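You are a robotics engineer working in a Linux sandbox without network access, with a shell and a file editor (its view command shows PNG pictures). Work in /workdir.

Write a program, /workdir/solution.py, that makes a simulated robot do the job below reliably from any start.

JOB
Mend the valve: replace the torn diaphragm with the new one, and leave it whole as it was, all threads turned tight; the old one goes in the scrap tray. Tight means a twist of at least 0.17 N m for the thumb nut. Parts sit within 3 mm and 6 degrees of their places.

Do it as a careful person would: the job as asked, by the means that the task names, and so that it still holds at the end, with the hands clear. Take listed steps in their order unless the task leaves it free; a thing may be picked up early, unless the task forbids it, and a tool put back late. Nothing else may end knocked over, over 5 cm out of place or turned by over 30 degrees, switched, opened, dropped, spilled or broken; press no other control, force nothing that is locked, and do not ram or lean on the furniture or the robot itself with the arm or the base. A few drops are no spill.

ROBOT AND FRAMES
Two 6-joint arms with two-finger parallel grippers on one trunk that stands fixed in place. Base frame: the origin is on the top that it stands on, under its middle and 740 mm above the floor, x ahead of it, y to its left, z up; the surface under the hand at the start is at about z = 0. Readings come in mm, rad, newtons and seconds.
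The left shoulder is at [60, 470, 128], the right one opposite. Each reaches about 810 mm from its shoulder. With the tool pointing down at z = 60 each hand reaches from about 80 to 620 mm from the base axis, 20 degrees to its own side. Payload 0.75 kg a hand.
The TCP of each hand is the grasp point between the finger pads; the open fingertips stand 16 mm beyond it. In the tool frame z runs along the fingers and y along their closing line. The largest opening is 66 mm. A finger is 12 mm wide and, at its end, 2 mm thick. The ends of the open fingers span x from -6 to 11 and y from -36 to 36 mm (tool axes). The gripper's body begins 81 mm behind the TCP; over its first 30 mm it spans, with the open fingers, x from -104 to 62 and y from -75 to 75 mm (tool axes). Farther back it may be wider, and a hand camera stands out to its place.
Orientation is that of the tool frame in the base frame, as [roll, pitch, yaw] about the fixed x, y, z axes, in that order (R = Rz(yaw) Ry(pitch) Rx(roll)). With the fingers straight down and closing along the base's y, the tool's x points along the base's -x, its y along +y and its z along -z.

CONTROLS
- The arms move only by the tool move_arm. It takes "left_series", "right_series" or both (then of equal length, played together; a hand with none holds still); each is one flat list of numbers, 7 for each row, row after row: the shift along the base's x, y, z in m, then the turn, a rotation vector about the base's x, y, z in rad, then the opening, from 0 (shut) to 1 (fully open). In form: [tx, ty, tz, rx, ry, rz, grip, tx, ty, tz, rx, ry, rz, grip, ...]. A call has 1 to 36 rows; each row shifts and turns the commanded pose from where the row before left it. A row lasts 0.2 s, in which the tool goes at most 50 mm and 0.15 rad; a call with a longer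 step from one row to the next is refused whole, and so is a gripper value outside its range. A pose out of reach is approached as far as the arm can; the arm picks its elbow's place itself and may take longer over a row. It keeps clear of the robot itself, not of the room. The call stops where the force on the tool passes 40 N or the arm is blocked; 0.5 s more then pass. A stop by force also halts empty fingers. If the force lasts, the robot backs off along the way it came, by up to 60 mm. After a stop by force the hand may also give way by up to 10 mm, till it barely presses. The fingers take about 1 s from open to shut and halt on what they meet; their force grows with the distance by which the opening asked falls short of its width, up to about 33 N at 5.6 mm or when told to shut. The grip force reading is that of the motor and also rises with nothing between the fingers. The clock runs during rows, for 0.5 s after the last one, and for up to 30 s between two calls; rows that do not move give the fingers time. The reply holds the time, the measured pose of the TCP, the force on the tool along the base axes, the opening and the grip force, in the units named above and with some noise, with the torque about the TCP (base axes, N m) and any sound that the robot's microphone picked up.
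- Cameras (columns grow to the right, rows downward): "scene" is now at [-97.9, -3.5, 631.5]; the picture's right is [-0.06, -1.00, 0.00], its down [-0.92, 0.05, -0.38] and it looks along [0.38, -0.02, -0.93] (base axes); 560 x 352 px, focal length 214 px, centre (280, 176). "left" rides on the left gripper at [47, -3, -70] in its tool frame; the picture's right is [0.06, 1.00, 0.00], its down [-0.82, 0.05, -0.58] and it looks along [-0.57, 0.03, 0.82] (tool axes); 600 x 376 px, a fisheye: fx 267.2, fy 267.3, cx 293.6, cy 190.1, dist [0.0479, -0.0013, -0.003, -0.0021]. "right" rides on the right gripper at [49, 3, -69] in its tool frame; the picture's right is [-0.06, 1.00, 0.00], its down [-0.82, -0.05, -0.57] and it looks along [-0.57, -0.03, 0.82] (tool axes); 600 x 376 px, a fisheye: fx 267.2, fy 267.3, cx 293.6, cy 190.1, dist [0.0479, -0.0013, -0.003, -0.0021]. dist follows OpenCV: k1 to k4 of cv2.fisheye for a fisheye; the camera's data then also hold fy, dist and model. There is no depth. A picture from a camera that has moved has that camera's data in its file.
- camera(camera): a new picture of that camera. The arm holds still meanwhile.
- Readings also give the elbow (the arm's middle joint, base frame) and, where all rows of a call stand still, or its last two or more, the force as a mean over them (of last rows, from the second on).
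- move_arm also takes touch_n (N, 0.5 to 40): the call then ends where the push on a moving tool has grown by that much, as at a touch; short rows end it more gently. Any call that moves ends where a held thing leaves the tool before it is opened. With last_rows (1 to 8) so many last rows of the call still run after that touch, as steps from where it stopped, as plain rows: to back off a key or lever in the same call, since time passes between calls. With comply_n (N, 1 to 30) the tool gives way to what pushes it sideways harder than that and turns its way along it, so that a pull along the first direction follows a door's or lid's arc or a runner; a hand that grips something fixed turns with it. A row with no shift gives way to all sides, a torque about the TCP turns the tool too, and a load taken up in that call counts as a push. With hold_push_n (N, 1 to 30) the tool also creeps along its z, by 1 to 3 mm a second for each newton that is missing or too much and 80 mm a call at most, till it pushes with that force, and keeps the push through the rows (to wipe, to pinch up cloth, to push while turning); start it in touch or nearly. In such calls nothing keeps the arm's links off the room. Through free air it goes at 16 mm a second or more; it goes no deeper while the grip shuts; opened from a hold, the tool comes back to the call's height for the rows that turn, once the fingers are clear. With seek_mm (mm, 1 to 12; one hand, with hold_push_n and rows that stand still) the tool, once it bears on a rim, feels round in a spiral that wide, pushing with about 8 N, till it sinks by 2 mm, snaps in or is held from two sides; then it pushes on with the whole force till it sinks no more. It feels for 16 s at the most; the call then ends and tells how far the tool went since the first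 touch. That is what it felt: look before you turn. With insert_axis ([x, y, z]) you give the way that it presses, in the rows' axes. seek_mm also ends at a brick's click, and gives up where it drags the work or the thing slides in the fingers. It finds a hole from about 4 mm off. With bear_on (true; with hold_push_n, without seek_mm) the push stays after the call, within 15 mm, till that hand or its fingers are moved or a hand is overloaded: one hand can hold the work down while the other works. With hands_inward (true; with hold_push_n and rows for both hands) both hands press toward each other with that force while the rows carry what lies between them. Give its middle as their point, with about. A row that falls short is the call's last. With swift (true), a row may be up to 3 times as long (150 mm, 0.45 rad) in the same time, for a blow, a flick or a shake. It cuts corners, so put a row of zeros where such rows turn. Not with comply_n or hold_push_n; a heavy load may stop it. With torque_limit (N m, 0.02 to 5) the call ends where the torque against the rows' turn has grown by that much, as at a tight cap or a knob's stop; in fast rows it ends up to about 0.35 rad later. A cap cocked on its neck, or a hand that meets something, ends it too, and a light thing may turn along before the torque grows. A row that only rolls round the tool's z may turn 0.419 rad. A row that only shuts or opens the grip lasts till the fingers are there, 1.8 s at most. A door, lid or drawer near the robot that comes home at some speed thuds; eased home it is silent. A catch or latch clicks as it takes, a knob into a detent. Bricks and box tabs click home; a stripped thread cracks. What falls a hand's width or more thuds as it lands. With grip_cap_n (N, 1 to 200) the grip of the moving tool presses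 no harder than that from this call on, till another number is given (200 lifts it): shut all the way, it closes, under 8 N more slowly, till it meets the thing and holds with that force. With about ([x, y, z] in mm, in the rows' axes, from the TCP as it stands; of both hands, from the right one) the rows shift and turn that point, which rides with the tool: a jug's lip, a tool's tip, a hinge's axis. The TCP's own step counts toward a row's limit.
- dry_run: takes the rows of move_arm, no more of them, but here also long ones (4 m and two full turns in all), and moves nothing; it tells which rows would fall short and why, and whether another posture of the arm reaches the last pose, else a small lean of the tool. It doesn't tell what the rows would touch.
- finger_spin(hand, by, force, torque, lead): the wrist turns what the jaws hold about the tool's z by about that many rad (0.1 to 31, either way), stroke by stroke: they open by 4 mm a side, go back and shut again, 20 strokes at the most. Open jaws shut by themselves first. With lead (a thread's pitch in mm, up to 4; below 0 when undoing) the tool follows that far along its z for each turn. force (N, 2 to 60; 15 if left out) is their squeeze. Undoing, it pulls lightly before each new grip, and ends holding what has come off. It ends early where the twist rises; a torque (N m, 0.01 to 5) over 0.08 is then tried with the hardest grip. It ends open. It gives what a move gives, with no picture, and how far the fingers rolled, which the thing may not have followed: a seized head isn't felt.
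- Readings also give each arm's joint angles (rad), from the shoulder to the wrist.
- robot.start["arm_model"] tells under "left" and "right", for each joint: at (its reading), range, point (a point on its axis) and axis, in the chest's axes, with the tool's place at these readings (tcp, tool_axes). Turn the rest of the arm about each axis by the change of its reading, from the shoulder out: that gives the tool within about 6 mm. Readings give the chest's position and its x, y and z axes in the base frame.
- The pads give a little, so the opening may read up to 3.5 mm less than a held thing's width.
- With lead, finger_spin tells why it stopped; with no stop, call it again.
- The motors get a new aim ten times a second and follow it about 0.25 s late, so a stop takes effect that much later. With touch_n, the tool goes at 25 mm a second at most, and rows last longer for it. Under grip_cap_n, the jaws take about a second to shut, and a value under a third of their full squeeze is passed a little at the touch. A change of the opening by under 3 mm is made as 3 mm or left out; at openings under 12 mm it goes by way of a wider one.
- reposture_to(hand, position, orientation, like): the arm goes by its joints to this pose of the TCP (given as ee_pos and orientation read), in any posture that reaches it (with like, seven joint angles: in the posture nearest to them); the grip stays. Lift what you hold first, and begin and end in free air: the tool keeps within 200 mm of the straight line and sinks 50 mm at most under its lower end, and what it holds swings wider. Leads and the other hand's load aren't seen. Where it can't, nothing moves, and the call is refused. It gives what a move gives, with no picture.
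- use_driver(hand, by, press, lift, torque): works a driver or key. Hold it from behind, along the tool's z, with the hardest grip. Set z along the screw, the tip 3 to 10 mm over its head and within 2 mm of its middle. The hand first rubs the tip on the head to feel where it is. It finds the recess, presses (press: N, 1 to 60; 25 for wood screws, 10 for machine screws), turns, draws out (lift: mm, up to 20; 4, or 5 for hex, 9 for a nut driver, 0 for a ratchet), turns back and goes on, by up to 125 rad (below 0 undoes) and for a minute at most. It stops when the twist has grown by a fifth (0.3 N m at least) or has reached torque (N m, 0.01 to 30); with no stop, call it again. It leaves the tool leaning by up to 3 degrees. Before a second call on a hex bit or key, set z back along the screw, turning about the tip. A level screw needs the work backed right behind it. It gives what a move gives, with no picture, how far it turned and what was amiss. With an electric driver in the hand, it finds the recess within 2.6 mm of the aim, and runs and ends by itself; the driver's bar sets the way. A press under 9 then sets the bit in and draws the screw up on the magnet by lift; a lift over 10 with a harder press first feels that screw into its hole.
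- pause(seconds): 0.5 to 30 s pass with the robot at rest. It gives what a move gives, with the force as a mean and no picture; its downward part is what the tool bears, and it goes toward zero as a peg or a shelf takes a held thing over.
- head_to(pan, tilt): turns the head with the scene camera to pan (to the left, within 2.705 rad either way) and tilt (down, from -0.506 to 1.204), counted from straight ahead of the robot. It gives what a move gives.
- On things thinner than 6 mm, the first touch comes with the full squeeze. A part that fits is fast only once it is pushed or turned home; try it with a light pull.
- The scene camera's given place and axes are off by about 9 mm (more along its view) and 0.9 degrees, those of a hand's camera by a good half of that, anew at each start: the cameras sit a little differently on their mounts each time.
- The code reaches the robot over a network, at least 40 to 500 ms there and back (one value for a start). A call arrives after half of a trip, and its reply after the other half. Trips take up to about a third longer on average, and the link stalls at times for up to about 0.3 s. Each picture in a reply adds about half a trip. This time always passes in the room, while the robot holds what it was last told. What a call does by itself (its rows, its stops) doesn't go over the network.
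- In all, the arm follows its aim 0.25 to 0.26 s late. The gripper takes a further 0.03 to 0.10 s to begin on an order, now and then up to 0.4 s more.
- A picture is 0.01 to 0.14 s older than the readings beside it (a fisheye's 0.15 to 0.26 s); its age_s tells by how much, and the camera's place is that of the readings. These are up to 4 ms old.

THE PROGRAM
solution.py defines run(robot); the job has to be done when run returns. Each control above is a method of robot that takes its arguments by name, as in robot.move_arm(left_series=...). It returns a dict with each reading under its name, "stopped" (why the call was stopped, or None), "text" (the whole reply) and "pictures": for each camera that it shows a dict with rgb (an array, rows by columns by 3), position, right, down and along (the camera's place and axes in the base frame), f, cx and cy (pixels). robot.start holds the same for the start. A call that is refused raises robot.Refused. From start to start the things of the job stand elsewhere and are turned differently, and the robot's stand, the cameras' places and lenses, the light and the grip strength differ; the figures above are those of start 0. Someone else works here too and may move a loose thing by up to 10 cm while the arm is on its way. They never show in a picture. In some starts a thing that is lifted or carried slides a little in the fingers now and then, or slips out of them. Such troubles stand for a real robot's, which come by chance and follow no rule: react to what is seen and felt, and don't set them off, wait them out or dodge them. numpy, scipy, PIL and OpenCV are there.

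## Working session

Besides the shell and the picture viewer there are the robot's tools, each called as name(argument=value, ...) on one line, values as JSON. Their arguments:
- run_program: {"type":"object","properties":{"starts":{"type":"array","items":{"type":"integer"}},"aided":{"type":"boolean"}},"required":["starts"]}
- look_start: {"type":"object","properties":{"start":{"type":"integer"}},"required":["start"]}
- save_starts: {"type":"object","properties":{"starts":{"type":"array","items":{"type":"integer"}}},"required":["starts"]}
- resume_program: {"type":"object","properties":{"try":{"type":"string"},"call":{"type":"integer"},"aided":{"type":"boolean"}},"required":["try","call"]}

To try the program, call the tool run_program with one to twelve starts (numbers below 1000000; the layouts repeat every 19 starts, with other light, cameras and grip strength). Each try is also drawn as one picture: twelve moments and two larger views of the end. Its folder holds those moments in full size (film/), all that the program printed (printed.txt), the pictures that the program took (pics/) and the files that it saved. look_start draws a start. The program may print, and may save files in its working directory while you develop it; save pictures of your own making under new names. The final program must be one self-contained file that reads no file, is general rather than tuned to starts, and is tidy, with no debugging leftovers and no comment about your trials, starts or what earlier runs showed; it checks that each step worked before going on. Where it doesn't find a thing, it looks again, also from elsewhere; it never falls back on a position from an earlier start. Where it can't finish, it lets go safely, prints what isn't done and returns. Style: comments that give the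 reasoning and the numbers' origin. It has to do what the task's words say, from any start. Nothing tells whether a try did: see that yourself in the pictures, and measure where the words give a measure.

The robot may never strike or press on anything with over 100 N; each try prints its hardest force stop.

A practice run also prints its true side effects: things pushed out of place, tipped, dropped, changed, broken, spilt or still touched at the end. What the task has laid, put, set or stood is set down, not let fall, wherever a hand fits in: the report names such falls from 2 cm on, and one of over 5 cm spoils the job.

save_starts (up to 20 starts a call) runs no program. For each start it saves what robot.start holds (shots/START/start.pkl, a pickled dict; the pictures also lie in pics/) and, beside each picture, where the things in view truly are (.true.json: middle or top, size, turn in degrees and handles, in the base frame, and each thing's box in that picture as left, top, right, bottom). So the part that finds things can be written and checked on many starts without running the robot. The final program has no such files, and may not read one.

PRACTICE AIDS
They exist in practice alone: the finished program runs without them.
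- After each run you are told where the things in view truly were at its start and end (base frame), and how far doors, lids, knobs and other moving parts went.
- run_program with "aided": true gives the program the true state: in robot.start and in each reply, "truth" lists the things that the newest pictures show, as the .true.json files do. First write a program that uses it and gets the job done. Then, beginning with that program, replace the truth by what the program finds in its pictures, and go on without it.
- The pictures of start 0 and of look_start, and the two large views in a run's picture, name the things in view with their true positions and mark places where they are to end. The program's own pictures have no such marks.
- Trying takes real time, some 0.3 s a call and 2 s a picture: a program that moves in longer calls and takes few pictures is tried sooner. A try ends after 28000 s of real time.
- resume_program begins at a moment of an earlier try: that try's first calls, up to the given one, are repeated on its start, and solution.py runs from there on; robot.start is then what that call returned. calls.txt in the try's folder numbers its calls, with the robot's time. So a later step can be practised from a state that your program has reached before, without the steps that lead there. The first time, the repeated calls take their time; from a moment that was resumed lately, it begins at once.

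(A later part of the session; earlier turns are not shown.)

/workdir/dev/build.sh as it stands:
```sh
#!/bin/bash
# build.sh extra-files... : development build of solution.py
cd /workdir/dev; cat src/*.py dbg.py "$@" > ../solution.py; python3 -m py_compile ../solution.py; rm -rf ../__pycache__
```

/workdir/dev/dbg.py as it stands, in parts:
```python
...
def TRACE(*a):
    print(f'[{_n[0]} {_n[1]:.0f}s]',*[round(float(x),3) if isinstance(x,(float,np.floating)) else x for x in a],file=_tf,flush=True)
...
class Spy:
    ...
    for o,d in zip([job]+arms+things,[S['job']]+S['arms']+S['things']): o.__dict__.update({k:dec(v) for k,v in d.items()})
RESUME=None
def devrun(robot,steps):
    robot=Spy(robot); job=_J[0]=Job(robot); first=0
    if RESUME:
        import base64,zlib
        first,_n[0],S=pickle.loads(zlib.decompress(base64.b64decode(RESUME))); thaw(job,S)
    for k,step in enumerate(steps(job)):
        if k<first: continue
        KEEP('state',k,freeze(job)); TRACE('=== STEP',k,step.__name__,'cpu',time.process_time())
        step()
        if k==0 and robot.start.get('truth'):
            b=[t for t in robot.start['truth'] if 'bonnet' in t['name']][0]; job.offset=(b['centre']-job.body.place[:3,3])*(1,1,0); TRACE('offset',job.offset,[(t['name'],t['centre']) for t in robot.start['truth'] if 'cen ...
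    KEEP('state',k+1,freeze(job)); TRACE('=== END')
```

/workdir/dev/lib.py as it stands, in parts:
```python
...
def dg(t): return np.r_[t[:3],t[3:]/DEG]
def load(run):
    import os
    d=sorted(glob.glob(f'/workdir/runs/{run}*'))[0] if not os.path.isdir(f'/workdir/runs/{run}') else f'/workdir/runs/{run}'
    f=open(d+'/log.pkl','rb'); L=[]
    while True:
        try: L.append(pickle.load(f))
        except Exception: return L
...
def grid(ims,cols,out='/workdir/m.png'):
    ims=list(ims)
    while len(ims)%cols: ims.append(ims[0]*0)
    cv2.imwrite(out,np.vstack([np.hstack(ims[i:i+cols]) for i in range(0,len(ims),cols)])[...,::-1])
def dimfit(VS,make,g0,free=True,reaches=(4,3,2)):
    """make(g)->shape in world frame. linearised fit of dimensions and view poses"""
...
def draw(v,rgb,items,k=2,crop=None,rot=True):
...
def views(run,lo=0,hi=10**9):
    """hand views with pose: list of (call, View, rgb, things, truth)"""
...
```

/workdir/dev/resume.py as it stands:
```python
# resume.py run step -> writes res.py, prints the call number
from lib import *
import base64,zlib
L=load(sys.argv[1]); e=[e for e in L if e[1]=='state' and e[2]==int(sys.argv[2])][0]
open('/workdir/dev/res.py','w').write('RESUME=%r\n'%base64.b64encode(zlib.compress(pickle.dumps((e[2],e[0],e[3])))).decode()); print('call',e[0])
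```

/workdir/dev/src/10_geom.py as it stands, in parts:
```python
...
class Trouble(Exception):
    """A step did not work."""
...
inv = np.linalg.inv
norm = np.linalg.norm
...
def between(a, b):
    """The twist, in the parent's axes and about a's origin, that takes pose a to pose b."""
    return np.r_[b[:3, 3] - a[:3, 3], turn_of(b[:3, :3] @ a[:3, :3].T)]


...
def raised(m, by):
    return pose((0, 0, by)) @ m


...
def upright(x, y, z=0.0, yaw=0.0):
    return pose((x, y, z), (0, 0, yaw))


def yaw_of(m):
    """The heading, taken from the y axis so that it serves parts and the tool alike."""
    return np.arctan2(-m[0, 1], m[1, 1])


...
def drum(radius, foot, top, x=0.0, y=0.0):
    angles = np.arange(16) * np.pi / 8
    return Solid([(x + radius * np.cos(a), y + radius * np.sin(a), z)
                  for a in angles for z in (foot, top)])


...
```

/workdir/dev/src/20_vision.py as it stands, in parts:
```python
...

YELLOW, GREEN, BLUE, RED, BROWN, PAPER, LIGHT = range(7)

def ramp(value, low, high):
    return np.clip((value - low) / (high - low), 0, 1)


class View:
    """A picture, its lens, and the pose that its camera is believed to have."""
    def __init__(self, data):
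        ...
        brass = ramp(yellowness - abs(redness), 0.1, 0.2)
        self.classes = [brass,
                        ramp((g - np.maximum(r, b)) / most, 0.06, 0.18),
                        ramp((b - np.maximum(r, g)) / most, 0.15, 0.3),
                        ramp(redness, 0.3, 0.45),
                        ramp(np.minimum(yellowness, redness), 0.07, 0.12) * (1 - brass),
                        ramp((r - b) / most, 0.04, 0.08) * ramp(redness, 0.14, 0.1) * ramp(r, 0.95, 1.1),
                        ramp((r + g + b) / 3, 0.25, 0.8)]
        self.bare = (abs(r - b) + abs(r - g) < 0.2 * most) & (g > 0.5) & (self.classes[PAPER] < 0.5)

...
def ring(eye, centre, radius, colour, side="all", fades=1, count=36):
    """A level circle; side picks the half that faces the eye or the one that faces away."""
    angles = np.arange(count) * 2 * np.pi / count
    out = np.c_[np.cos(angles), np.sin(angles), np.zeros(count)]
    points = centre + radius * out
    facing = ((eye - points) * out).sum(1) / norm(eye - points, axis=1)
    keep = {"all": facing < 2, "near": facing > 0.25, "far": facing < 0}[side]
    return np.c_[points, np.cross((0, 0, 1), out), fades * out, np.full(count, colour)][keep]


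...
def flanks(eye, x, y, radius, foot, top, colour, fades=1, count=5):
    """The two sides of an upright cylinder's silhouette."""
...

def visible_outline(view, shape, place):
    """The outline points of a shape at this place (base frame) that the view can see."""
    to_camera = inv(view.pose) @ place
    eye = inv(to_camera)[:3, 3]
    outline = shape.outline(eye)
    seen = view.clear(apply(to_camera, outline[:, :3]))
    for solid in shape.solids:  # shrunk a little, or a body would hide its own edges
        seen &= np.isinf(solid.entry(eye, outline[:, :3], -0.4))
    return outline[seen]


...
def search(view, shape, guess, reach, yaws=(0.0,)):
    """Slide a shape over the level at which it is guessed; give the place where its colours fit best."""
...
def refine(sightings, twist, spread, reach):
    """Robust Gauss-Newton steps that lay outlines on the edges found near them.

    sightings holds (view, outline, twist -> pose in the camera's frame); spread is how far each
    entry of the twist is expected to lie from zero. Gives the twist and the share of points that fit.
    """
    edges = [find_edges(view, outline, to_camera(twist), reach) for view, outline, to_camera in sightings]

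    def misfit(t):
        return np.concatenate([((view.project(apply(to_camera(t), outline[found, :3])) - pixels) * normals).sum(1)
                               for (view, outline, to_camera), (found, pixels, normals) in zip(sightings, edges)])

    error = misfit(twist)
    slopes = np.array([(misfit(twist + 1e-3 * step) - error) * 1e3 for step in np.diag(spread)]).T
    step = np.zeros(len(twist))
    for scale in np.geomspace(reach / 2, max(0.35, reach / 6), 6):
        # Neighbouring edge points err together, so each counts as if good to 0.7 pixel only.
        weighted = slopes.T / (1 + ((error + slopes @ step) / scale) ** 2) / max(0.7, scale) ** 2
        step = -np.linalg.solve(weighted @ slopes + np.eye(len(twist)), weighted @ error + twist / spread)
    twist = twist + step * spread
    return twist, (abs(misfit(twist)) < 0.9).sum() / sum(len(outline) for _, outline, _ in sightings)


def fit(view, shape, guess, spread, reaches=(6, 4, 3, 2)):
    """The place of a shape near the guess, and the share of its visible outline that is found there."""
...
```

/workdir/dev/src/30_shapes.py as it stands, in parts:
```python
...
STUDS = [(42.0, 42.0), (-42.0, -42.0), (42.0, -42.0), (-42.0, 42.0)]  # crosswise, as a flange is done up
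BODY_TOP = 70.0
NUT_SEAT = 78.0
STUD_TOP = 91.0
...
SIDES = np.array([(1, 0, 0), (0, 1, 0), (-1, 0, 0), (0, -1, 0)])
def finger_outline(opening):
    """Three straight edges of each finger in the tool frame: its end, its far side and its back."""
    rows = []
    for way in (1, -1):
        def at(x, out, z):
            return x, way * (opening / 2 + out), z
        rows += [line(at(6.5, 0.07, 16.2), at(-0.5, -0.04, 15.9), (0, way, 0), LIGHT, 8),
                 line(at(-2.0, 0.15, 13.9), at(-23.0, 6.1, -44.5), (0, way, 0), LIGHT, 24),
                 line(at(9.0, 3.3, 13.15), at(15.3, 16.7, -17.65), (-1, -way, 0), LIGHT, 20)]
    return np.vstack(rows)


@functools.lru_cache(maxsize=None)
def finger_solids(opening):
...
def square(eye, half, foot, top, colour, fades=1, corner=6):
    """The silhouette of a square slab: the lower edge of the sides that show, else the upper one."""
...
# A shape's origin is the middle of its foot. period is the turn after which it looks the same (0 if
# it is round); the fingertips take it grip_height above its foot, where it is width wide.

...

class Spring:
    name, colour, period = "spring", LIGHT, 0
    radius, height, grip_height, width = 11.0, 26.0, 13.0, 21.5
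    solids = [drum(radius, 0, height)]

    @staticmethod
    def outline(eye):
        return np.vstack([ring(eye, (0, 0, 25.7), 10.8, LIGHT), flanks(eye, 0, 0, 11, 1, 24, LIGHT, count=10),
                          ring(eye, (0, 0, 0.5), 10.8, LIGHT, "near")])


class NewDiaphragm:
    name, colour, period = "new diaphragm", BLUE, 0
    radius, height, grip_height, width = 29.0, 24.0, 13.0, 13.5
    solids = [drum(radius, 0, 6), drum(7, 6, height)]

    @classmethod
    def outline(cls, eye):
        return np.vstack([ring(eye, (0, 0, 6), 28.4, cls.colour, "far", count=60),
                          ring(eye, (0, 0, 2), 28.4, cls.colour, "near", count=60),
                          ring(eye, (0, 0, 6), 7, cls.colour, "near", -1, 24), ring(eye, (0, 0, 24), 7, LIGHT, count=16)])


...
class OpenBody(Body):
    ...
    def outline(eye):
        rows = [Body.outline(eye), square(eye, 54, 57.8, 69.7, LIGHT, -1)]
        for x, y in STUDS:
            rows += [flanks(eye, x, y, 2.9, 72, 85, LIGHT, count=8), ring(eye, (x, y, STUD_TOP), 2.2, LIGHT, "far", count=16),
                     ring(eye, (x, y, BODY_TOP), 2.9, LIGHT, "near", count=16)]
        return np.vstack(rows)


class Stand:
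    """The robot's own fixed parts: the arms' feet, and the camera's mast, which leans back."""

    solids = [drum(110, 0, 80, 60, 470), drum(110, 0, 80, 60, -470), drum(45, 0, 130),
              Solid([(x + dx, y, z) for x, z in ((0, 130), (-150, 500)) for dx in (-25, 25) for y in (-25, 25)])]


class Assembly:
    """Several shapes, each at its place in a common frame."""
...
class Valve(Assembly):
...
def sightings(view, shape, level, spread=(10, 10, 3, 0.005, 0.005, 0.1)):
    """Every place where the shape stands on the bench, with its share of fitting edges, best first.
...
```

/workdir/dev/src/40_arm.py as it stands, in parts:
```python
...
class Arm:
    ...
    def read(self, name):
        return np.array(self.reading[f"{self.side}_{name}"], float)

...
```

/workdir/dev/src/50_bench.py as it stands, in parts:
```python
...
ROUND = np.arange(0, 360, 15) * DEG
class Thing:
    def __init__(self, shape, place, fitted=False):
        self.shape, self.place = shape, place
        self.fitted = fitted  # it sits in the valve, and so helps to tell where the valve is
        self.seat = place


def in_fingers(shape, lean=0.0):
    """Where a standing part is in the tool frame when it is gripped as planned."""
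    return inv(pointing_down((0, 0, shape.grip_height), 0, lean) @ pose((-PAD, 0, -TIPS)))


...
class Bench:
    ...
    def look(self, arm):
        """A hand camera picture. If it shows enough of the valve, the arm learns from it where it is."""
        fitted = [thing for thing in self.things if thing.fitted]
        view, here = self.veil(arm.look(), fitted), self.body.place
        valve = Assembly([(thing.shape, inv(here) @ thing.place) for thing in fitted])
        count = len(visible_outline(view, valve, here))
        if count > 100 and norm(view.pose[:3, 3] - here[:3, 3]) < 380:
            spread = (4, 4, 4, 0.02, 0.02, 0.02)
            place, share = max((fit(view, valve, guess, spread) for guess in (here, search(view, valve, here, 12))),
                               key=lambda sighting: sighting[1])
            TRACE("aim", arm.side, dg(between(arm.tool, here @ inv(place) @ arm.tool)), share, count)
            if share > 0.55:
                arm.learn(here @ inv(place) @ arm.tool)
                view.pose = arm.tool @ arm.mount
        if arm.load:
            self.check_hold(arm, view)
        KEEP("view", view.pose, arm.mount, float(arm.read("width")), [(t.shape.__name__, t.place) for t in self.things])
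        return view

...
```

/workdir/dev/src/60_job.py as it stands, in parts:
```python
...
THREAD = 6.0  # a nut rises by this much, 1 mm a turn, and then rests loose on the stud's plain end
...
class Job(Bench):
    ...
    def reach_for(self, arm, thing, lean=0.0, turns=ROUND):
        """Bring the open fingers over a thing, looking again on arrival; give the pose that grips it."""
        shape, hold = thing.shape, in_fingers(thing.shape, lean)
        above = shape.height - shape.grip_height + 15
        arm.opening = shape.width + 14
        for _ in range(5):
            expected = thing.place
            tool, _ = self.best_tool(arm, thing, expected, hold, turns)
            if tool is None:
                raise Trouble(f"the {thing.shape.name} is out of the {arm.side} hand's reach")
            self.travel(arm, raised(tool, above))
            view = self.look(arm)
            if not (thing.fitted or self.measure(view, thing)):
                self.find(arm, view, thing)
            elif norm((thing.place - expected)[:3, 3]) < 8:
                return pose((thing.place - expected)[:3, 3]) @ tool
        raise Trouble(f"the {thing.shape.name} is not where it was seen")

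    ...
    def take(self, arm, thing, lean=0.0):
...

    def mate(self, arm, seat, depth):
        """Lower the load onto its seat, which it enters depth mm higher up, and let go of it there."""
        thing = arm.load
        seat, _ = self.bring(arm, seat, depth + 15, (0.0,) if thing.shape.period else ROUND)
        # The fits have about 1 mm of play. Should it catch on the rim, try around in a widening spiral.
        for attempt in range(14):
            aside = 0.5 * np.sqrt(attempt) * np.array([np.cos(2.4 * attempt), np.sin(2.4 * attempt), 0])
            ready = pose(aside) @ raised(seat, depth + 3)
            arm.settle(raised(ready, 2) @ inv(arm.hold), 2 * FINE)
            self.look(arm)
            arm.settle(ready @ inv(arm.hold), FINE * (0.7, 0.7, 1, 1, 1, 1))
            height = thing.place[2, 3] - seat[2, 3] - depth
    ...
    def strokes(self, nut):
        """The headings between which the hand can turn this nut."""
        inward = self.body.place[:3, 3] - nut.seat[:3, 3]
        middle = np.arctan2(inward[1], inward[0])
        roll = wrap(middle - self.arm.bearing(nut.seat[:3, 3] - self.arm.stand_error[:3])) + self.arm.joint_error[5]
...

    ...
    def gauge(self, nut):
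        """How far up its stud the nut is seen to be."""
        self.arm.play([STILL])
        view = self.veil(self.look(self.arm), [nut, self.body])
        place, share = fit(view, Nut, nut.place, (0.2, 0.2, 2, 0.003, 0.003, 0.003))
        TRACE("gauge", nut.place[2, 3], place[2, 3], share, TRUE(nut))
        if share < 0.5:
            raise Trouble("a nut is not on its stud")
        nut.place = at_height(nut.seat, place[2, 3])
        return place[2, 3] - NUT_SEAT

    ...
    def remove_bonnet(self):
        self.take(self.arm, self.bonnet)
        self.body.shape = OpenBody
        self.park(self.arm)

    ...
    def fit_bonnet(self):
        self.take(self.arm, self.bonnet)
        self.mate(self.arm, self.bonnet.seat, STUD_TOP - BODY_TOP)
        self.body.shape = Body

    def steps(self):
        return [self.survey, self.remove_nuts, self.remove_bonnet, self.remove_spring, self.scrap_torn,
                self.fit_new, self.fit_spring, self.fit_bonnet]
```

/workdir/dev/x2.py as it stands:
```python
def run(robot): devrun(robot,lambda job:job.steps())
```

View /workdir/m.png

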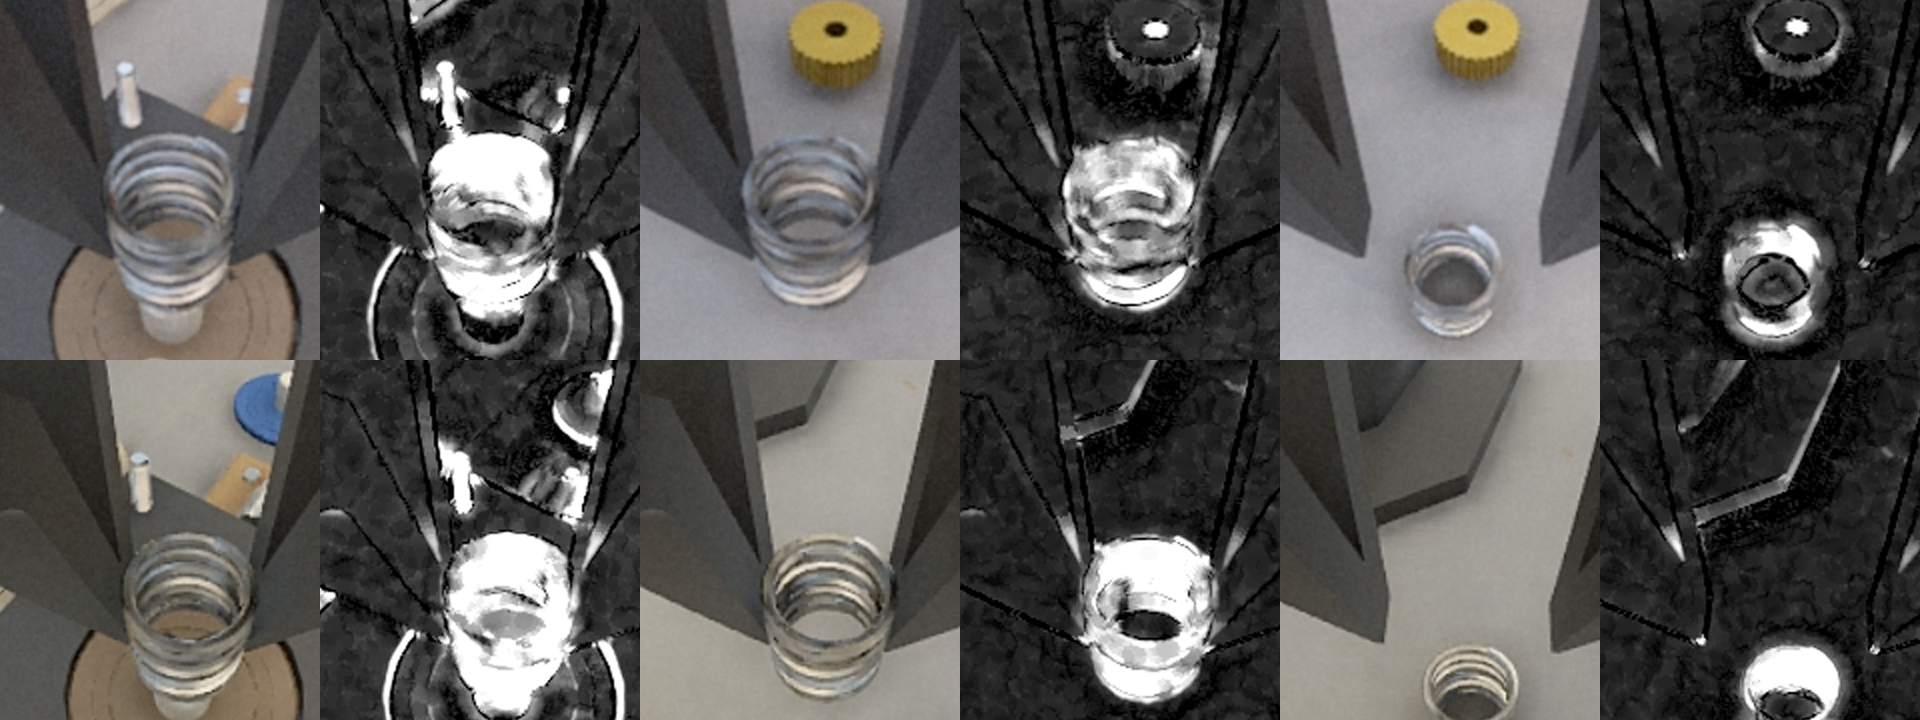

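```bash
cd /workdir/dev && cat > ed.py <<'EOF'
def sub(f,a,b,n=1):
    p='/workdir/dev/src/'+f if not f.startswith('/') else f
    import glob; p=glob.glob(p+'*')[0]; s=open(p).read()
    assert s.count(a)>=1,(f,a); assert n==0 or s.count(a)==n,(f,a,s.count(a)); open(p,'w').write(s.replace(a,b))
def cut(f,a,b,new):
    import glob; p=glob.glob('/workdir/dev/src/'+f+'*')[0]; s=open(p).read(); i=s.index(a); j=s.index(b,i+1) if b else len(s); open(p,'w').write(s[:i]+new+s[j:])
EOF
python3 - <<'EOF'
from ed import *
sub('20','PAPER, LIGHT = range(7)','PAPER, LIGHT, STRIPED = range(8)')
sub('20','''        self.bare = (abs''','''        # Bright steel is as grey as the bench. Its narrow streaks tell it, where a plain edge has none.
        light, disc = (r + g + b) / 3, cv2.getStructuringElement(cv2.MORPH_ELLIPSE, (9, 9))
        streaks = cv2.morphologyEx(light, cv2.MORPH_CLOSE, disc) - cv2.morphologyEx(light, cv2.MORPH_OPEN, disc)
        steel = ramp(streaks - np.median(streaks), 0.04, 0.12) * (1 - np.max(self.classes[:BROWN], axis=0))
        self.shades.append(steel)
        self.classes.append(steel)
        self.bare = (abs''')
sub('20','''def visible_outline(''','''def silhouette(eye, radius, foot, top, colour, count=36):
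    """The border of an upright cylinder, from wherever it is seen."""
    return np.vstack([ring(eye, (0, 0, top), radius, colour, "far" if eye[2] > top else "near", count=count),
                      ring(eye, (0, 0, foot), radius, colour, "far" if eye[2] < foot else "near", count=count),
                      flanks(eye, 0, 0, radius, foot, top, colour, count=int((top - foot) / 3))])


def visible_outline(''')
sub('20','''    return twist, (abs(misfit(twist)) < 0.9).sum() / sum(len(outline) for _, outline, _ in sightings)''',
'''    view, _, to_camera = sightings[0]
    tolerance = max(0.9, 0.45 * view.focal[0] / norm(to_camera(twist)[:3, 3]))  # the shapes are good to 0.45 mm
    return twist, (abs(misfit(twist)) < tolerance).sum() / sum(len(outline) for _, outline, _ in sightings)''')
cut('30','class Spring:','class NewDia','''class Spring:
    name, colour, period = "spring", STRIPED, 0
    radius, height, grip_height, width = 11.0, 26.0, 13.0, 20.0
    solids = [drum(radius, 0, height)]

    @staticmethod
    def outline(eye):
        return silhouette(eye, 11, 0, 26, STRIPED)


''')
sub('30','29.0, 24.0, 13.0, 13.5','29.0, 24.0, 13.0, 11.5')
sub('30','where it is width wide.','where the opening reads width.')
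cut('30','''        return np.vstack(rows)


class OpenBody''','class Stand','''        for x, y in STUDS:
            rows += [flanks(eye, x, y, 2.9, 72, 85, LIGHT, count=8),
                     ring(eye, (x, y, STUD_TOP), 2.2, LIGHT, "far", count=16),
                     ring(eye, (x, y, BODY_TOP), 2.9, LIGHT, "near", count=16)]
        return np.vstack(rows)


''')
sub('30','''        rows = []
        for out in SIDES:
            middle, along = (50''','''        rows = [square(eye, 54, 57.8, 69.7, LIGHT, -1)]
        for out in SIDES:
            middle, along = (50''')
sub('50','count > 100','count > 70')
sub('50','''        self.seat = place

''','''        self.seat = place

    @property
    def seated(self):
        return norm((self.place - self.seat)[:3, 3]) < 8

''')
sub('60','if not (thing.fitted or self.measure','if not (thing.seated or self.measure')
sub('60','        self.body.shape = OpenBody\n','')
sub('60','        self.body.shape = Body\n','')
sub('60','''    def mate(self, arm, seat, depth):''','''    def mate(self, arm, seat, depth, turns=ROUND):''')
sub('60','''depth + 15, (0.0,) if thing.shape.period else ROUND)''','''depth + 15, turns)''')
sub('60','''STUD_TOP - BODY_TOP)''','''STUD_TOP - BODY_TOP, (0.0,))''')
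sub('60','if share < 0.5:\n            raise Trouble("a nut is not','if share < 0.3:\n            raise Trouble("a nut is not')
sub('60','''    def steps(self):''','''    def put_nut(self, nut):
        arm, seat = self.arm, raised(nut.seat, THREAD)
        self.take(arm, nut)
        turn = np.mean(self.strokes(nut)) - yaw_of(seat @ inv(arm.hold))
        self.mate(arm, seat, STUD_TOP - seat[2, 3], (turn,))

    def steps(self):''')
sub('60','self.fit_spring, self.fit_bonnet]','self.fit_spring, self.fit_bonnet] + [lambda nut=nut: self.put_nut(nut) for nut in self.nuts]')
sub('/workdir/dev/dbg.py',"        step()\n","        try: step()\n        except Exception as e:\n            import traceback; TRACE(traceback.format_exc()); print('FAILED in step',k,repr(e)); return\n")
sub('/workdir/dev/dbg.py',"RESUME=None","RESUME=None; OpenBody=Body")
EOF
cat t7.py | head -40; ls
```

```text
from lib import *
S={}
for s in range(19):
    T=json.load(open(glob.glob(f'/workdir/shots/{s}/pics/*scene.true.json')[0])); T=T if isinstance(T,list) else T.get('things',T)
    for t in T: S.setdefault(t['name'],set()).add(tuple(t.get('size',())))
print(S)
L=load('011'); VS=[];RG=[]
for i,e in enumerate(L):
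    if e[1]=='pose':
        d=L[i-1][3]['pictures']['left']; v=View(d); v.pose=e[2]; v.hiding=[(inv(e[3]),s) for s in finger_solids(66)]
        p,sh=fit(v,OpenBody,upright(260,100),[4,4,4,.02,.02,.02]); v.pose=upright(260,100)@inv(p)@v.pose; VS.append(v); RG.append(d['rgb'])
def make(g):
    class T:
        solids=[]
        outline=staticmethod(lambda eye: np.vstack([line(m-a,m+a,out,RED,20) for out in SIDES for m in [g['hf']*out if eye@out>60 else g['ht']*out+(0,0,22)] for a in [46*np.cross(out,(0,0,1))]]))
    class D:
        solids=[drum(7,6,24)]
        outline=staticmethod(lambda eye: np.vstack([ring(eye,(0,0,6),g['rt'],BLUE,'far',count=60),ring(eye,(0,0,0),g['rb'],BLUE,'near',count=60),ring(eye,(0,0,24),g['rs'],LIGHT,count=16)]))
    return Assembly([(OpenBody,upright(260,100)),(T,upright(g['tx'],g['ty'],0,g['ta'])),(D,upright(g['dx'],g['dy'])),(Nut,upright(39,300)),(Nut,upright(39,230)),(Nut,upright(111,289)),(Nut,upright(31,159))])
g=dimfit(VS,make,dict(hf=59,ht=59,rt=29,rb=29,rs=7,tx=227,ty=-143,ta=36*DEG,dx=143,dy=216),reaches=(4,3,2,2))
ims=[]
for s in (0,6,1):
    st=pickle.load(open(f'/workdir/shots/{s}/start.pkl','rb')); d=st['pictures']['scene']; v=View(d)
    for shape in (Tray,NewDiaphragm):
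        p=sightings(v,shape,10)[0][0]; c=v.pixels(p[:3,3]).astype(int); r=36 if shape is Tray else 18; ims.append(draw(v,d['rgb'],[(shape,p)],k=144//r,crop=(c[0]-r,c[1]-r,c[0]+r,c[1]+r),rot=False))
grid(ims,6)
base0.py
build.sh
dbg.py
ed.py
fit1.py
fit2.py
fit3.py
fit4.py
kin.py
lib.py
mont.py
plot1.py
resume.py
src
t1.py
t10.py
t2.py
t3.py
t4.py
t5.py
t6.py
t7.py
t8.py
t9.py
vis0.py
x0.py
x1.py
x2.py
```

```bash
cd /workdir/dev && cat > t10.py <<'EOF'
from lib import *
o=[]
for s in range(19):
    st=pickle.load(open(f'/workdir/shots/{s}/start.pkl','rb')); v=View(st['pictures']['scene'])
    f=sightings(v,Valve(),NUT_SEAT,(20,20,15,.01,.01,.1)); o.append([round(x[1],2) for x in f[:2]])
print(np.array([x+[0]*(2-len(x)) for x in o]).T)
OpenBody=Body
ims=[]
for run in('013_start0','013_start4'):
  L=load(run); a=[e[0] for e in L if e[1]=='state']
  V=views(run,a[3]+1,a[4])
  for n,v,rgb,th,tr in V[-3:]:
    g=[p for s,p in th if s=='Spring'][0]
    p,sh=max((fit(v,Spring,gg,(2,2,1,.02,.02,.02)) for gg in (g,search(v,Spring,g,6))),key=lambda x:x[1]); print(dg(between(g,p)),sh,(v.mount@inv(v.pose)@p)[:3,3])
    ims.append(draw(v,rgb,[(Spring,p)],2,(220,100,380,300)))
  V=views(run,a[4]+1); VS=[x[1] for x in V]; th=dict(V[0][3]); B=th['OpenBody']
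  def make(g):
    class D:
        solids=[drum(7,6,24)]
        outline=staticmethod(lambda eye: np.vstack([ring(eye,(0,0,6),g['rt'],BROWN,count=60),ring(eye,(0,0,g['h']),g['rs'],LIGHT,'far',count=30)]))
    return Assembly([(Body,B),(D,B@upright(g['dx'],g['dy'],64))])
  dimfit(VS,make,dict(rt=28.5,rs=7,h=24,dx=0,dy=0))
grid(ims,6)
EOF
python3 t10.py
```

```text
[[0.85 0.87 0.89 0.77 0.86 0.85 0.85 0.87 0.89 0.9  0.86 0.85 0.87 0.89 0.91 0.84 0.87 0.87 0.88]
 [0.13 0.14 0.17 0.11 0.41 0.15 0.18 0.17 0.22 0.15 0.17 0.14 0.16 0.27 0.26 0.16 0.17 0.18 0.15]]
[-1.14  0.03  0.4   0.09  0.53 -0.02] 0.5925925925925926 [ 5.05 -0.81 23.36]
[-1.21 -0.04 -0.13  0.25 -0.06  0.  ] 0.6818181818181818 [ 3.01 -0.34 25.34]
[-4.17  1.03 -0.41 -0.58  0.03 -0.  ] 0.2631578947368421 [-0.8  -0.35 57.82]
{'rt': 28.66, 'rs': 7.09, 'h': 22.06, 'dx': -0.15, 'dy': 1.01} 0.2154767704139378
[-0.35  0.03  0.02  0.02 -0.05 -0.  ] 0.5909090909090909 [ 3.13  0.05 28.71]
[ 0.02 -1.63  0.97 -0.86  0.48 -0.01] 0.6956521739130435 [ 4.45  0.37 27.99]
[ 1.79 -5.24 -0.28  0.26 -0.98 -0.  ] 0.575 [13.21 -2.88 59.4 ]
{'rt': 28.69, 'rs': 6.95, 'h': 23.5, 'dx': -0.69, 'dy': 0.06} 0.17189533440043978
```

View /workdir/m.png

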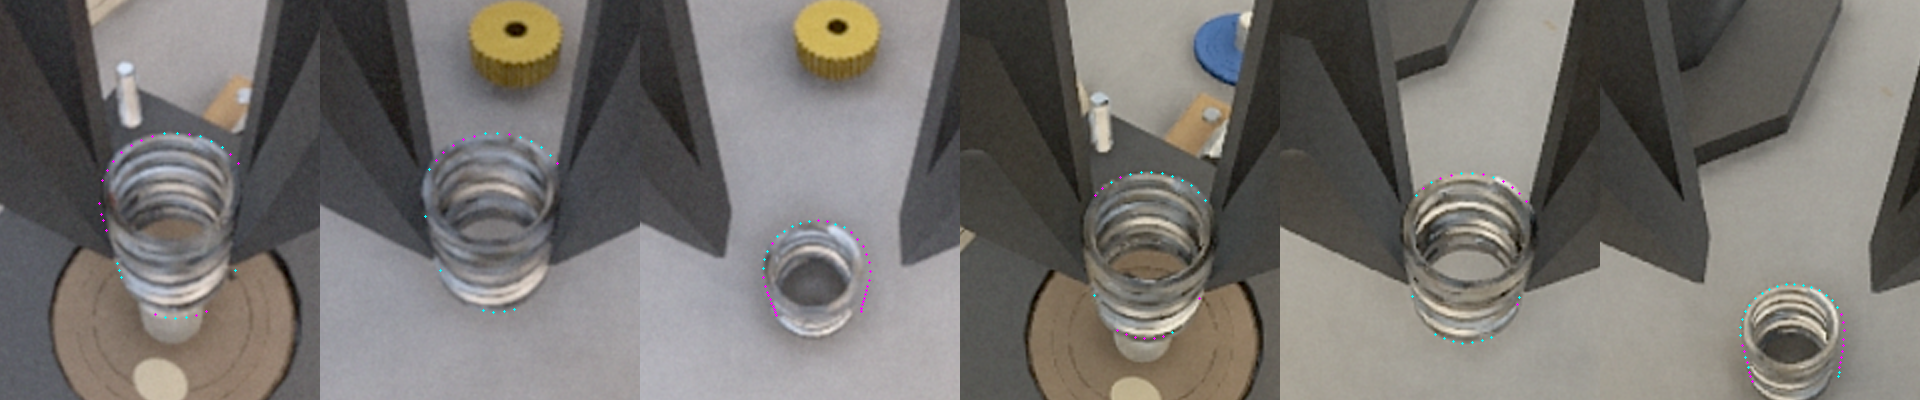

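```bash
cd /workdir/dev && python3 - <<'EOF'
from ed import *
sub('20','''"near": facing > 0.25, "far": facing < 0}''','''"near": facing > 0.25, "front": facing > 0, "far": facing < 0}''')
sub('20','''> top else "near"''','''> top else "front"''')
sub('20','''< foot else "near"''','''< foot else "front"''')
sub('20','''side picks the half that faces the eye or the one that faces away."""''','''side picks the part that faces the eye (front; near, if squarely) or faces away."""''')
sub('20','''    view, _, to_camera = sightings[0]
    tolerance = max(0.9, 0.45 * view.focal[0] / norm(to_camera(twist)[:3, 3]))  # the shapes are good to 0.45 mm
''','''    view, outline, to_camera = sightings[0]
    rough = 1.0 if outline[0, 9] == STRIPED else 0.45  # mm by which a coil, or a knurl, departs from its outline
    tolerance = max(0.9, rough * view.focal[0] / norm(to_camera(twist)[:3, 3]))
''')
sub('30','silhouette(eye, 11, 0, 26, STRIPED)','silhouette(eye, 10.7, 0.8, 25.2, STRIPED)')
sub('30','''13.0, 20.0
    solids = [drum(radius, 0, height)]''','''13.0, 20.0
    solids = [drum(10.7, 0.5, 25.5)]''')
sub('30','28.4','28.65',0)
EOF
python3 t10.py | grep -v rt | tail -6; python3 resume.py 013_start0 4; ./build.sh res.py x2.py
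```

```text
[ 1.29 -1.39 -1.17 -1.1   0.86 -0.05] 0.71875 [ 2.59  0.59 24.91]
[-1.71  0.99  0.15 -0.87  0.78 -0.02] 0.8857142857142857 [ 3.97  0.29 25.13]
[-3.55  0.77 -0.76 -1.18  0.58 -0.  ] 0.7692307692307693 [-1.5  -0.27 58.08]
[-0.86  0.65  1.71  1.11  0.33 -0.01] 0.8333333333333334 [ 3.94 -0.07 27.03]
[ 0.12 -2.33  1.11 -0.73 -0.13  0.  ] 0.8484848484848485 [ 5.15  0.45 27.83]
[ 1.19 -5.26  0.23 -0.69 -0.39  0.  ] 0.9038461538461539 [13.01 -2.28 58.93]
call 554
```

resume_program(try="013_start0", call=554, aided=true)

```text
start 0: the program crashed; ended at 797 s after 0 calls; force stops 0; side effects: none; picture: runs/014_start0/film.png
truly, at the start (base frame, mm): new diaphragm middle [143.0, 216.0, 12.0], turned 10.0 degrees; valve bonnet middle [260.0, 100.0, 106.0], turned -90.0 degrees; thumb nut middle [218.0, 142.0, 85.0], turned -90.0 degrees; thumb nut middle [302.0, 142.0, 85.0], turned -90.0 degrees; thumb nut middle [218.0, 58.0, 85.0], turned -90.0 degrees; thumb nut middle [302.0, 58.0, 85.0], turned -90.0 degrees; scrap tray top [227.0, -143.0, 4.0], turned -54.0 degrees; leaflet middle [495.0, 97.0, 133.0], turned -92.0 degrees
truly, at the end (base frame, mm): new diaphragm middle [143.0, 216.0, 12.0], turned 10.0 degrees; valve spring middle [278.0, 326.0, 13.0], turned -52.0 degrees; valve bonnet middle [-14.0, 182.0, 36.0], turned -90.0 degrees; thumb nut middle [201.0, 306.0, 8.0], turned 52.0 degrees; thumb nut middle [342.0, 285.0, 8.0], turned -127.0 degrees; thumb nut middle [144.0, 45.0, 8.0], turned -173.0 degrees; thumb nut middle [124.0, 123.0, 8.0], turned -60.0 degrees; torn diaphragm middle [260.0, 101.0, 76.0], turned -90.0 degrees; scrap tray top [227.0, -143.0, 4.0], turned -54.0 degrees; leaflet middle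 [495.0, 97.0, 133.0], turned -92.0 degrees
Traceback (most recent call last):
  File "solution.py", line 1383, in run
    def run(robot): devrun(robot,lambda job:job.steps())
                    ~~~~~~^^^^^^^^^^^^^^^^^^^^^^^^^^^^^^
  File "solution.py", line 1369, in devrun
    robot=Spy(robot); job=_J[0]=Job(robot); first=0
                                ~~~^^^^^^^
  File "solution.py", line 857, in __init__
    self.arms = [Arm(robot, "left"), Arm(robot, "right")]
                                     ~~~^^^^^^^^^^^^^^^^
  File "solution.py", line 619, in __init__
    self.given_mount = inv(self.read_pose()) @ View(robot.start["pictures"][side]).pose
                                                    ~~~~~~~~~~~~~~~~~~~~~~~^^^^^^
KeyError: 'right'
```

```bash
cd /workdir/dev && python3 - <<'EOF'
from ed import *
sub('/workdir/dev/dbg.py',"    robot=Spy(robot); job","""    if RESUME:
        fake=dict(position=[0,0,0],right=[1,0,0],down=[0,1,0],along=[0,0,1],f=1,cx=0,cy=0,rgb=np.full((40,40,3),99,np.uint8))
        robot.start['pictures']=dict(left=fake,right=fake)
    robot=Spy(robot); job""")
EOF
./build.sh res.py x2.py
```

```text
(no output)
```

resume_program(try="013_start0", call=554, aided=true)

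```text
start 0: the program ran to its end; ended at 978 s after 162 calls; force stops 0; side effects: none; picture: runs/015_start0/film.png
truly, at the start (base frame, mm): new diaphragm middle [143.0, 216.0, 12.0], turned 10.0 degrees; valve bonnet middle [260.0, 100.0, 106.0], turned -90.0 degrees; thumb nut middle [218.0, 142.0, 85.0], turned -90.0 degrees; thumb nut middle [302.0, 142.0, 85.0], turned -90.0 degrees; thumb nut middle [218.0, 58.0, 85.0], turned -90.0 degrees; thumb nut middle [302.0, 58.0, 85.0], turned -90.0 degrees; scrap tray top [227.0, -143.0, 4.0], turned -54.0 degrees; leaflet middle [495.0, 97.0, 133.0], turned -92.0 degrees
truly, at the end (base frame, mm): valve bonnet middle [259.0, 100.0, 106.0], turned -90.0 degrees; thumb nut middle [201.0, 306.0, 8.0], turned 52.0 degrees; thumb nut middle [306.0, 338.0, 8.0], turned -127.0 degrees; thumb nut middle [144.0, 45.0, 8.0], turned -173.0 degrees; thumb nut middle [124.0, 123.0, 8.0], turned -60.0 degrees; torn diaphragm middle [232.0, -146.0, 16.0], turned 96.0 degrees; scrap tray top [228.0, -146.0, 4.0], turned -54.0 degrees
FAILED in step 8 Trouble('the thumb nut is nowhere to be seen')
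```

```bash
cd /workdir/runs && grep -v "^.*settle\|carrier" 015_start0/trace.txt | sed 's/  */ /g' | cut -c1-170 | head -150
```

```text
[554 0s] === STEP 4 scrap_torn cpu 0.336
[555 0s] spot scrap tray [ 222.57 -144.01 0.07] 1.0
[555 0s] travel left [259.31 90.04 116.4 ] -60.253 height 126.397
[559 803s] aim left [ 0.25 0.04 0.13 -0.19 0.21 0.08] 0.918 148
[561 806s] closed torn diaphragm 10.3 [ 0.3 -1.9 5.9] [-0.61 0.09 -0.06 0.04 0.13 0.15]
[563 809s] aim left [-0.34 -0.08 -0.24 0.18 -0.13 -0.12] 0.902 125
[563 809s] hold torn diaphragm [ 0.42 -0.52 1.55 -0.16 -0.72 -0.07] 0.238 [-1.97 -0.52 30.33]
[563 809s] travel left [ 217.03 -136.29 71.27] 125.62 height 137.486
[568 818s] hold torn diaphragm [ 0.77 -0.81 1.72 -0.39 -0.35 -0.17] 0.119 [-1.62 -0.81 30.5 ]
[568 818s] measure scrap tray [ 0.25 -1.37 0.03 0.01 0.06 0.1 ] 0.683 [ 222.83 -145.38 0.03]
[570 820s] lower 0.0 0.0 [ 216.98 -136.3 ]
[571 821s] lower 1.106 0.1 [ 217.38 -137.39]
[572 822s] lower 2.013 0.0 [ 217.18 -137.19]
[573 823s] lower 2.715 1.5 [ 217.49 -137.19]
[574 824s] lower 3.998 1.3 [ 216.59 -137.4 ]
[575 825s] lower 6.324 2.3 [ 216.98 -136.99]
[576 826s] lower 6.324 2.9 [ 217.08 -136.99]
[577 827s] lower 6.424 3.7 [ 217.08 -136.99]
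[578 828s] lower 6.424 5.8 [ 217.08 -136.99]
[579 829s] lower 6.222 7.2 [ 217.47 -138.28]
[580 830s] lower 6.222 7.3 [ 217.47 -138.28]
[581 831s] lower 6.425 9.0 [ 217.58 -138.58]
[582 832s] lower 6.729 9.0 [ 217.58 -138.98]
[583 833s] lower 6.728 11.5 [ 217.8 -139.37]
[586 837s] measure torn diaphragm [ 0.81 -1.03 0.04 -0. 0. -0. ] 0.262 [ 224.25 -148.27 4.07]
[586 837s] === STEP 5 fit_new cpu 1.875
[587 837s] spot new diaphragm [140.53 215.26 -2.04] 0.972
[587 837s] travel left [140.51 212.26 55. ] -90.253 height 101.0
[592 846s] measure new diaphragm [-2.25 0.27 -0.14 0.18 -0.04 0.01] 0.981 [138.28 215.53 -0.14]
[596 851s] closed new diaphragm 10.3 [0.3 0.1 2.6] [-0.02 0.09 0.28 -0.02 0.15 0.16]
[598 853s] hold new diaphragm [-1.79 0.15 1. -0. 0.44 0. ] 0.536 [ 1.23 0.15 30.12]
[598 853s] travel left [255.05 97.03 115.13] -60.417 height 145.13
[602 858s] aim left [ 0.03 0.11 -0.12 -0.02 -0.13 0.08] 0.861 79
[602 858s] hold new diaphragm [-0.07 0.26 0.11 0.33 -0.44 -0. ] 0.552 [ 1.15 0.41 30.24]
[606 862s] aim left [-0.1 0.08 -0.08 -0.11 0.17 -0.07] 0.87 72
[606 862s] hold new diaphragm [-0.12 0.02 0.21 0.11 -0.09 -0. ] 0.552 [ 1.03 0.43 30.45]
[618 874s] lower 0.0 0.0 [255.44 96.65]
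[619 874s] lower 0.703 0.2 [255.55 96.85]
[620 876s] lower 1.406 -0.6 [256.05 95.96]
[621 876s] lower 3.812 0.5 [255.55 95.55]
[622 877s] lower 4.315 0.6 [255.65 95.35]
[623 878s] lower 7.431 -0.4 [255.66 95.74]
[624 878s] hold new diaphragm [-0.24 -0.02 0.41 -0.02 -0.29 -0. ] 0.483 [ 0.8 0.4 30.86]
[624 878s] MOUTH new diaphragm 0 [ 1.02 -1.04 1.52 0.01 0.01 0.05] TRUE [260.0, 100.0, 81.0] yaw 40.0 tilt 1 mine [261. 99. 77.5]
[624 878s] lower 0.0 0.0 [255.66 95.74]
[625 880s] lower 2.313 -0.1 [255.46 95.83]
[626 880s] lower 4.223 1.1 [255.87 95.63]
[627 880s] hold new diaphragm [-0.04 -0.02 0. 0.15 -0.18 0. ] 0.517 [ 0.76 0.39 30.86]
[627 880s] SEAT [ 1.09 -0.96 -2.7 0.22 0.31 -0.18] [-1.2 2.4 0.8] TRUE [261.0, 100.0, 77.0] yaw 40.0 tilt 1 mine [261.2 99. 73.3]
[630 883s] aim left [-0.07 -0.56 0.1 0.31 -0.05 0.31] 0.857 120
[630 883s] measure new diaphragm [ 0.05 -0.2 -0.08 0.04 0.01 -0. ] 0.938 [254.77 97.86 63.92]
[630 883s] === STEP 6 fit_spring cpu 2.849
[630 883s] travel left [279.05 321.55 57. ] -29.915 height 126.891
[635 890s] measure spring [-3.33 1.19 -0.16 0.05 0.07 -0. ] 0.635 [273.12 324.23 -0.16]
[641 896s] closed spring 19.1 [ 1.2 -1.1 0.4] [ 0.24 0.14 -0.64 0.21 0.33 -0.36]
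[643 899s] hold spring [-0.4 0.1 -0.11 -0.29 -0.14 0. ] 0.871 [ 2.58 0.1 29.41]
[643 899s] travel left [255.46 95.51 132.42] -74.893 height 132.42
[646 903s] aim left [-0.12 0.47 0.03 -0.2 -0.07 -0.35] 0.912 118
[646 903s] hold spring [-2. -0.11 1.76 0.05 -0.73 0. ] 0.724 [ 0.58 -0.01 31.17]
[648 904s] aim left [ 0.17 -0.11 0.03 -0.05 0.11 0.07] 0.883 128
[648 904s] hold spring [-1.11 0.02 1.23 0.48 -0.61 0.01] 0.897 [-0.53 0.01 32.4 ]
[653 909s] lower 0.0 0.0 [254.8 97.46]
[654 910s] lower 1.318 -0.3 [255. 97.66]
[655 911s] lower 2.121 -0.3 [255.1 97.36]
[656 912s] lower 4.627 0.7 [254.81 97.25]
[657 913s] lower 6.839 1.7 [254.81 97.14]
[658 913s] aim left [-0.14 0.18 0.22 -0.14 -0.06 -0. ] 0.879 124
[658 913s] hold spring [-0.11 0.18 0.39 -0.51 -0.23 -0.01] 1.0 [-0.65 0.19 32.79]
[658 913s] MOUTH spring 0 [-0.16 -0.26 13.81 0.3 0.1 -0.28] TRUE [259.0, 102.0, 101.0] yaw -97.0 tilt 2 mine [259.9 99.5 96.8]
[659 915s] lower 0.0 0.0 [255.04 96.99]
[660 916s] lower 3.317 0.0 [254.94 96.69]
[661 916s] lower 4.224 -0.5 [254.85 96.89]
[662 918s] lower 6.739 -1.0 [254.75 96.68]
[663 918s] lower 7.645 -0.7 [254.35 97.08]
[664 918s] aim left [ 0.36 -0.18 -0.35 0.05 0.17 0.08] 0.79 109
[664 918s] hold spring [ 0.71 0.17 -2.68 1.05 0.94 0.02] 0.926 [ 0.06 0.36 30.1 ]
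[664 918s] SEAT [-0.25 0.16 0.12 1.28 1.62 0.26] [-0.1 -1.2 0.5] TRUE [259.0, 102.0, 84.0] yaw -97.0 tilt 1 mine [260.2 99.7 83.1]
[667 922s] aim left [ 0.07 0.09 0.17 0.04 0.01 -0.21] 0.764 166
[667 922s] measure spring [-0.86 0.84 -2.93 0.03 -0.07 0. ] 0.788 [253.91 98.7 67.07]
[667 922s] === STEP 7 fit_bonnet cpu 3.783
[667 922s] travel left [-19.55 178.16 103.97] -105.462 height 126.348
[670 926s] measure bonnet [-0.75 -0.06 -0.34 -0.04 -0.09 0.04] 0.985 [-19.5 181. 0.63]
[673 931s] closed bonnet 28.9 [ 0.1 -0.5 6. ] [-0.41 0.01 0.93 0.09 -0.07 0. ]
[675 933s] hold bonnet [-0.29 0.03 -0.09 0.12 -0.65 0.07] 1.0 [ 2.43 0.03 62.98]
[675 933s] travel left [253.79 95.04 168.94] -105.109 height 178.943
[679 939s] hold bonnet [ 0.03 0. 0.05 -0.18 0.08 -0.02] 1.0 [ 2.46 0.03 63.03]
[681 940s] hold bonnet [ 0.06 -0.04 -0.08 0.01 0.03 0.07] 1.0 [ 2.52 -0.01 62.95]
[682 941s] lower 0.0 0.0 [253.96 95.24]
[683 942s] lower 2.506 0.4 [254.57 95.23]
[684 943s] lower 3.207 1.0 [254.68 95.42]
[685 944s] lower 5.799 0.9 [254.89 95.3 ]
[686 945s] lower 8.019 1.0 [255.3 95.4]
[687 945s] hold bonnet [-0.14 0.07 0.06 0.04 -0.14 -0.03] 1.0 [ 2.38 0.07 63.01]
[687 945s] MOUTH bonnet 0 [ 0.65 0.91 17.06 0.5 0.69 -0.23] TRUE [261.0, 101.0, 123.0] yaw -90.0 tilt 1 mine [261.1 100.6 123.1]
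[688 947s] lower 0.0 0.0 [253.35 95.65]
[689 948s] lower 0.008 -2.1 [253.35 95.65]
[690 949s] lower 1.615 -2.2 [253.15 95.45]
[691 950s] lower 1.816 -0.1 [253.25 95.45]
[692 951s] lower 1.815 6.6 [253.15 95.35]
[693 952s] lower 1.915 7.3 [253.15 95.35]
[694 953s] lower 2.539 9.5 [253.34 94.96]
[695 953s] hold bonnet [-0.84 0.49 -0.23 -0.48 -0.93 0.07] 0.963 [ 1.55 0.56 62.78]
[695 953s] SEAT [-0.51 0.15 -0.2 0.03 -0.05 0.27] [-2.8 4.8 10. ] TRUE [259.0, 100.0, 106.0] yaw -90.0 tilt 0 mine [259.5 100.1 105.8]
[698 957s] measure bonnet [-0.43 0.01 -0.05 -0.12 -0.1 0.18] 1.0 [254.29 98.08 69.95]
[698 957s] === STEP 8 <lambda> cpu 4.41
[698 957s] travel left [338.67 280.25 45.9 ] -60.284 height 175.278
[703 964s] measure thumb nut [0. 0. 0. 0. 0. 0.] 0.0 [337.18 282.86 -0.1 ]
[704 964s] travel left [279.9 470. 330. ] -0.0 height 330.0
[716 978s] Traceback (most recent call last):
 File "solution.py", line 1379, in devrun
 try: step()
 ~~~~^^
 File "solution.py", line 1323, in <lambda>
 self.fit_new, self.fit_spring, self.fit_bonnet] + [lambda nut=nut: self.put_nut(nut) for nut in self.nuts]
 ~~~~~~~~~~~~^^^^^
 File "solution.py", line 1317, in put_nut
 self.take(arm, nut)
 ~~~~~~~~~^^^^^^^^^^
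 File "solution.py", line 1136, in take
 if self.close_on(arm, thing, self.reach_for(arm, thing, lean)):
 ~~~~~~~~~~~~~~^^^^^^^^^^^^^^^^^^
 File "solution.py", line 1112, in reach_for
 self.find(arm, view, thing)
 ~~~~~~~~~^^^^^^^^^^^^^^^^^^
 File "solution.py", line 1097, in find
 raise Trouble(f"the {thing.shape.name} is nowhere to be seen")
<run_path>.Trouble: the thumb nut is nowhere to be seen
```

```bash
cd /workdir/dev && cat >> lib.py <<'EOF'
def show(run,calls,names=None,k=2,crop=None,cols=3):
    ims=[]
    for n,v,rgb,th,tr in views(run):
        if n in calls: ims.append(draw(v,rgb,[(globals()[s],p) for s,p in th if names and s in names],k,crop))
    grid(ims,cols)
EOF
python3 -c "
from lib import *
show('015',(563,568,586,592,598,606,646,648),('TornDiaphragm','NewDiaphragm','Spring'),2,(180,70,420,340),4)"
```

```text
(no output)
```

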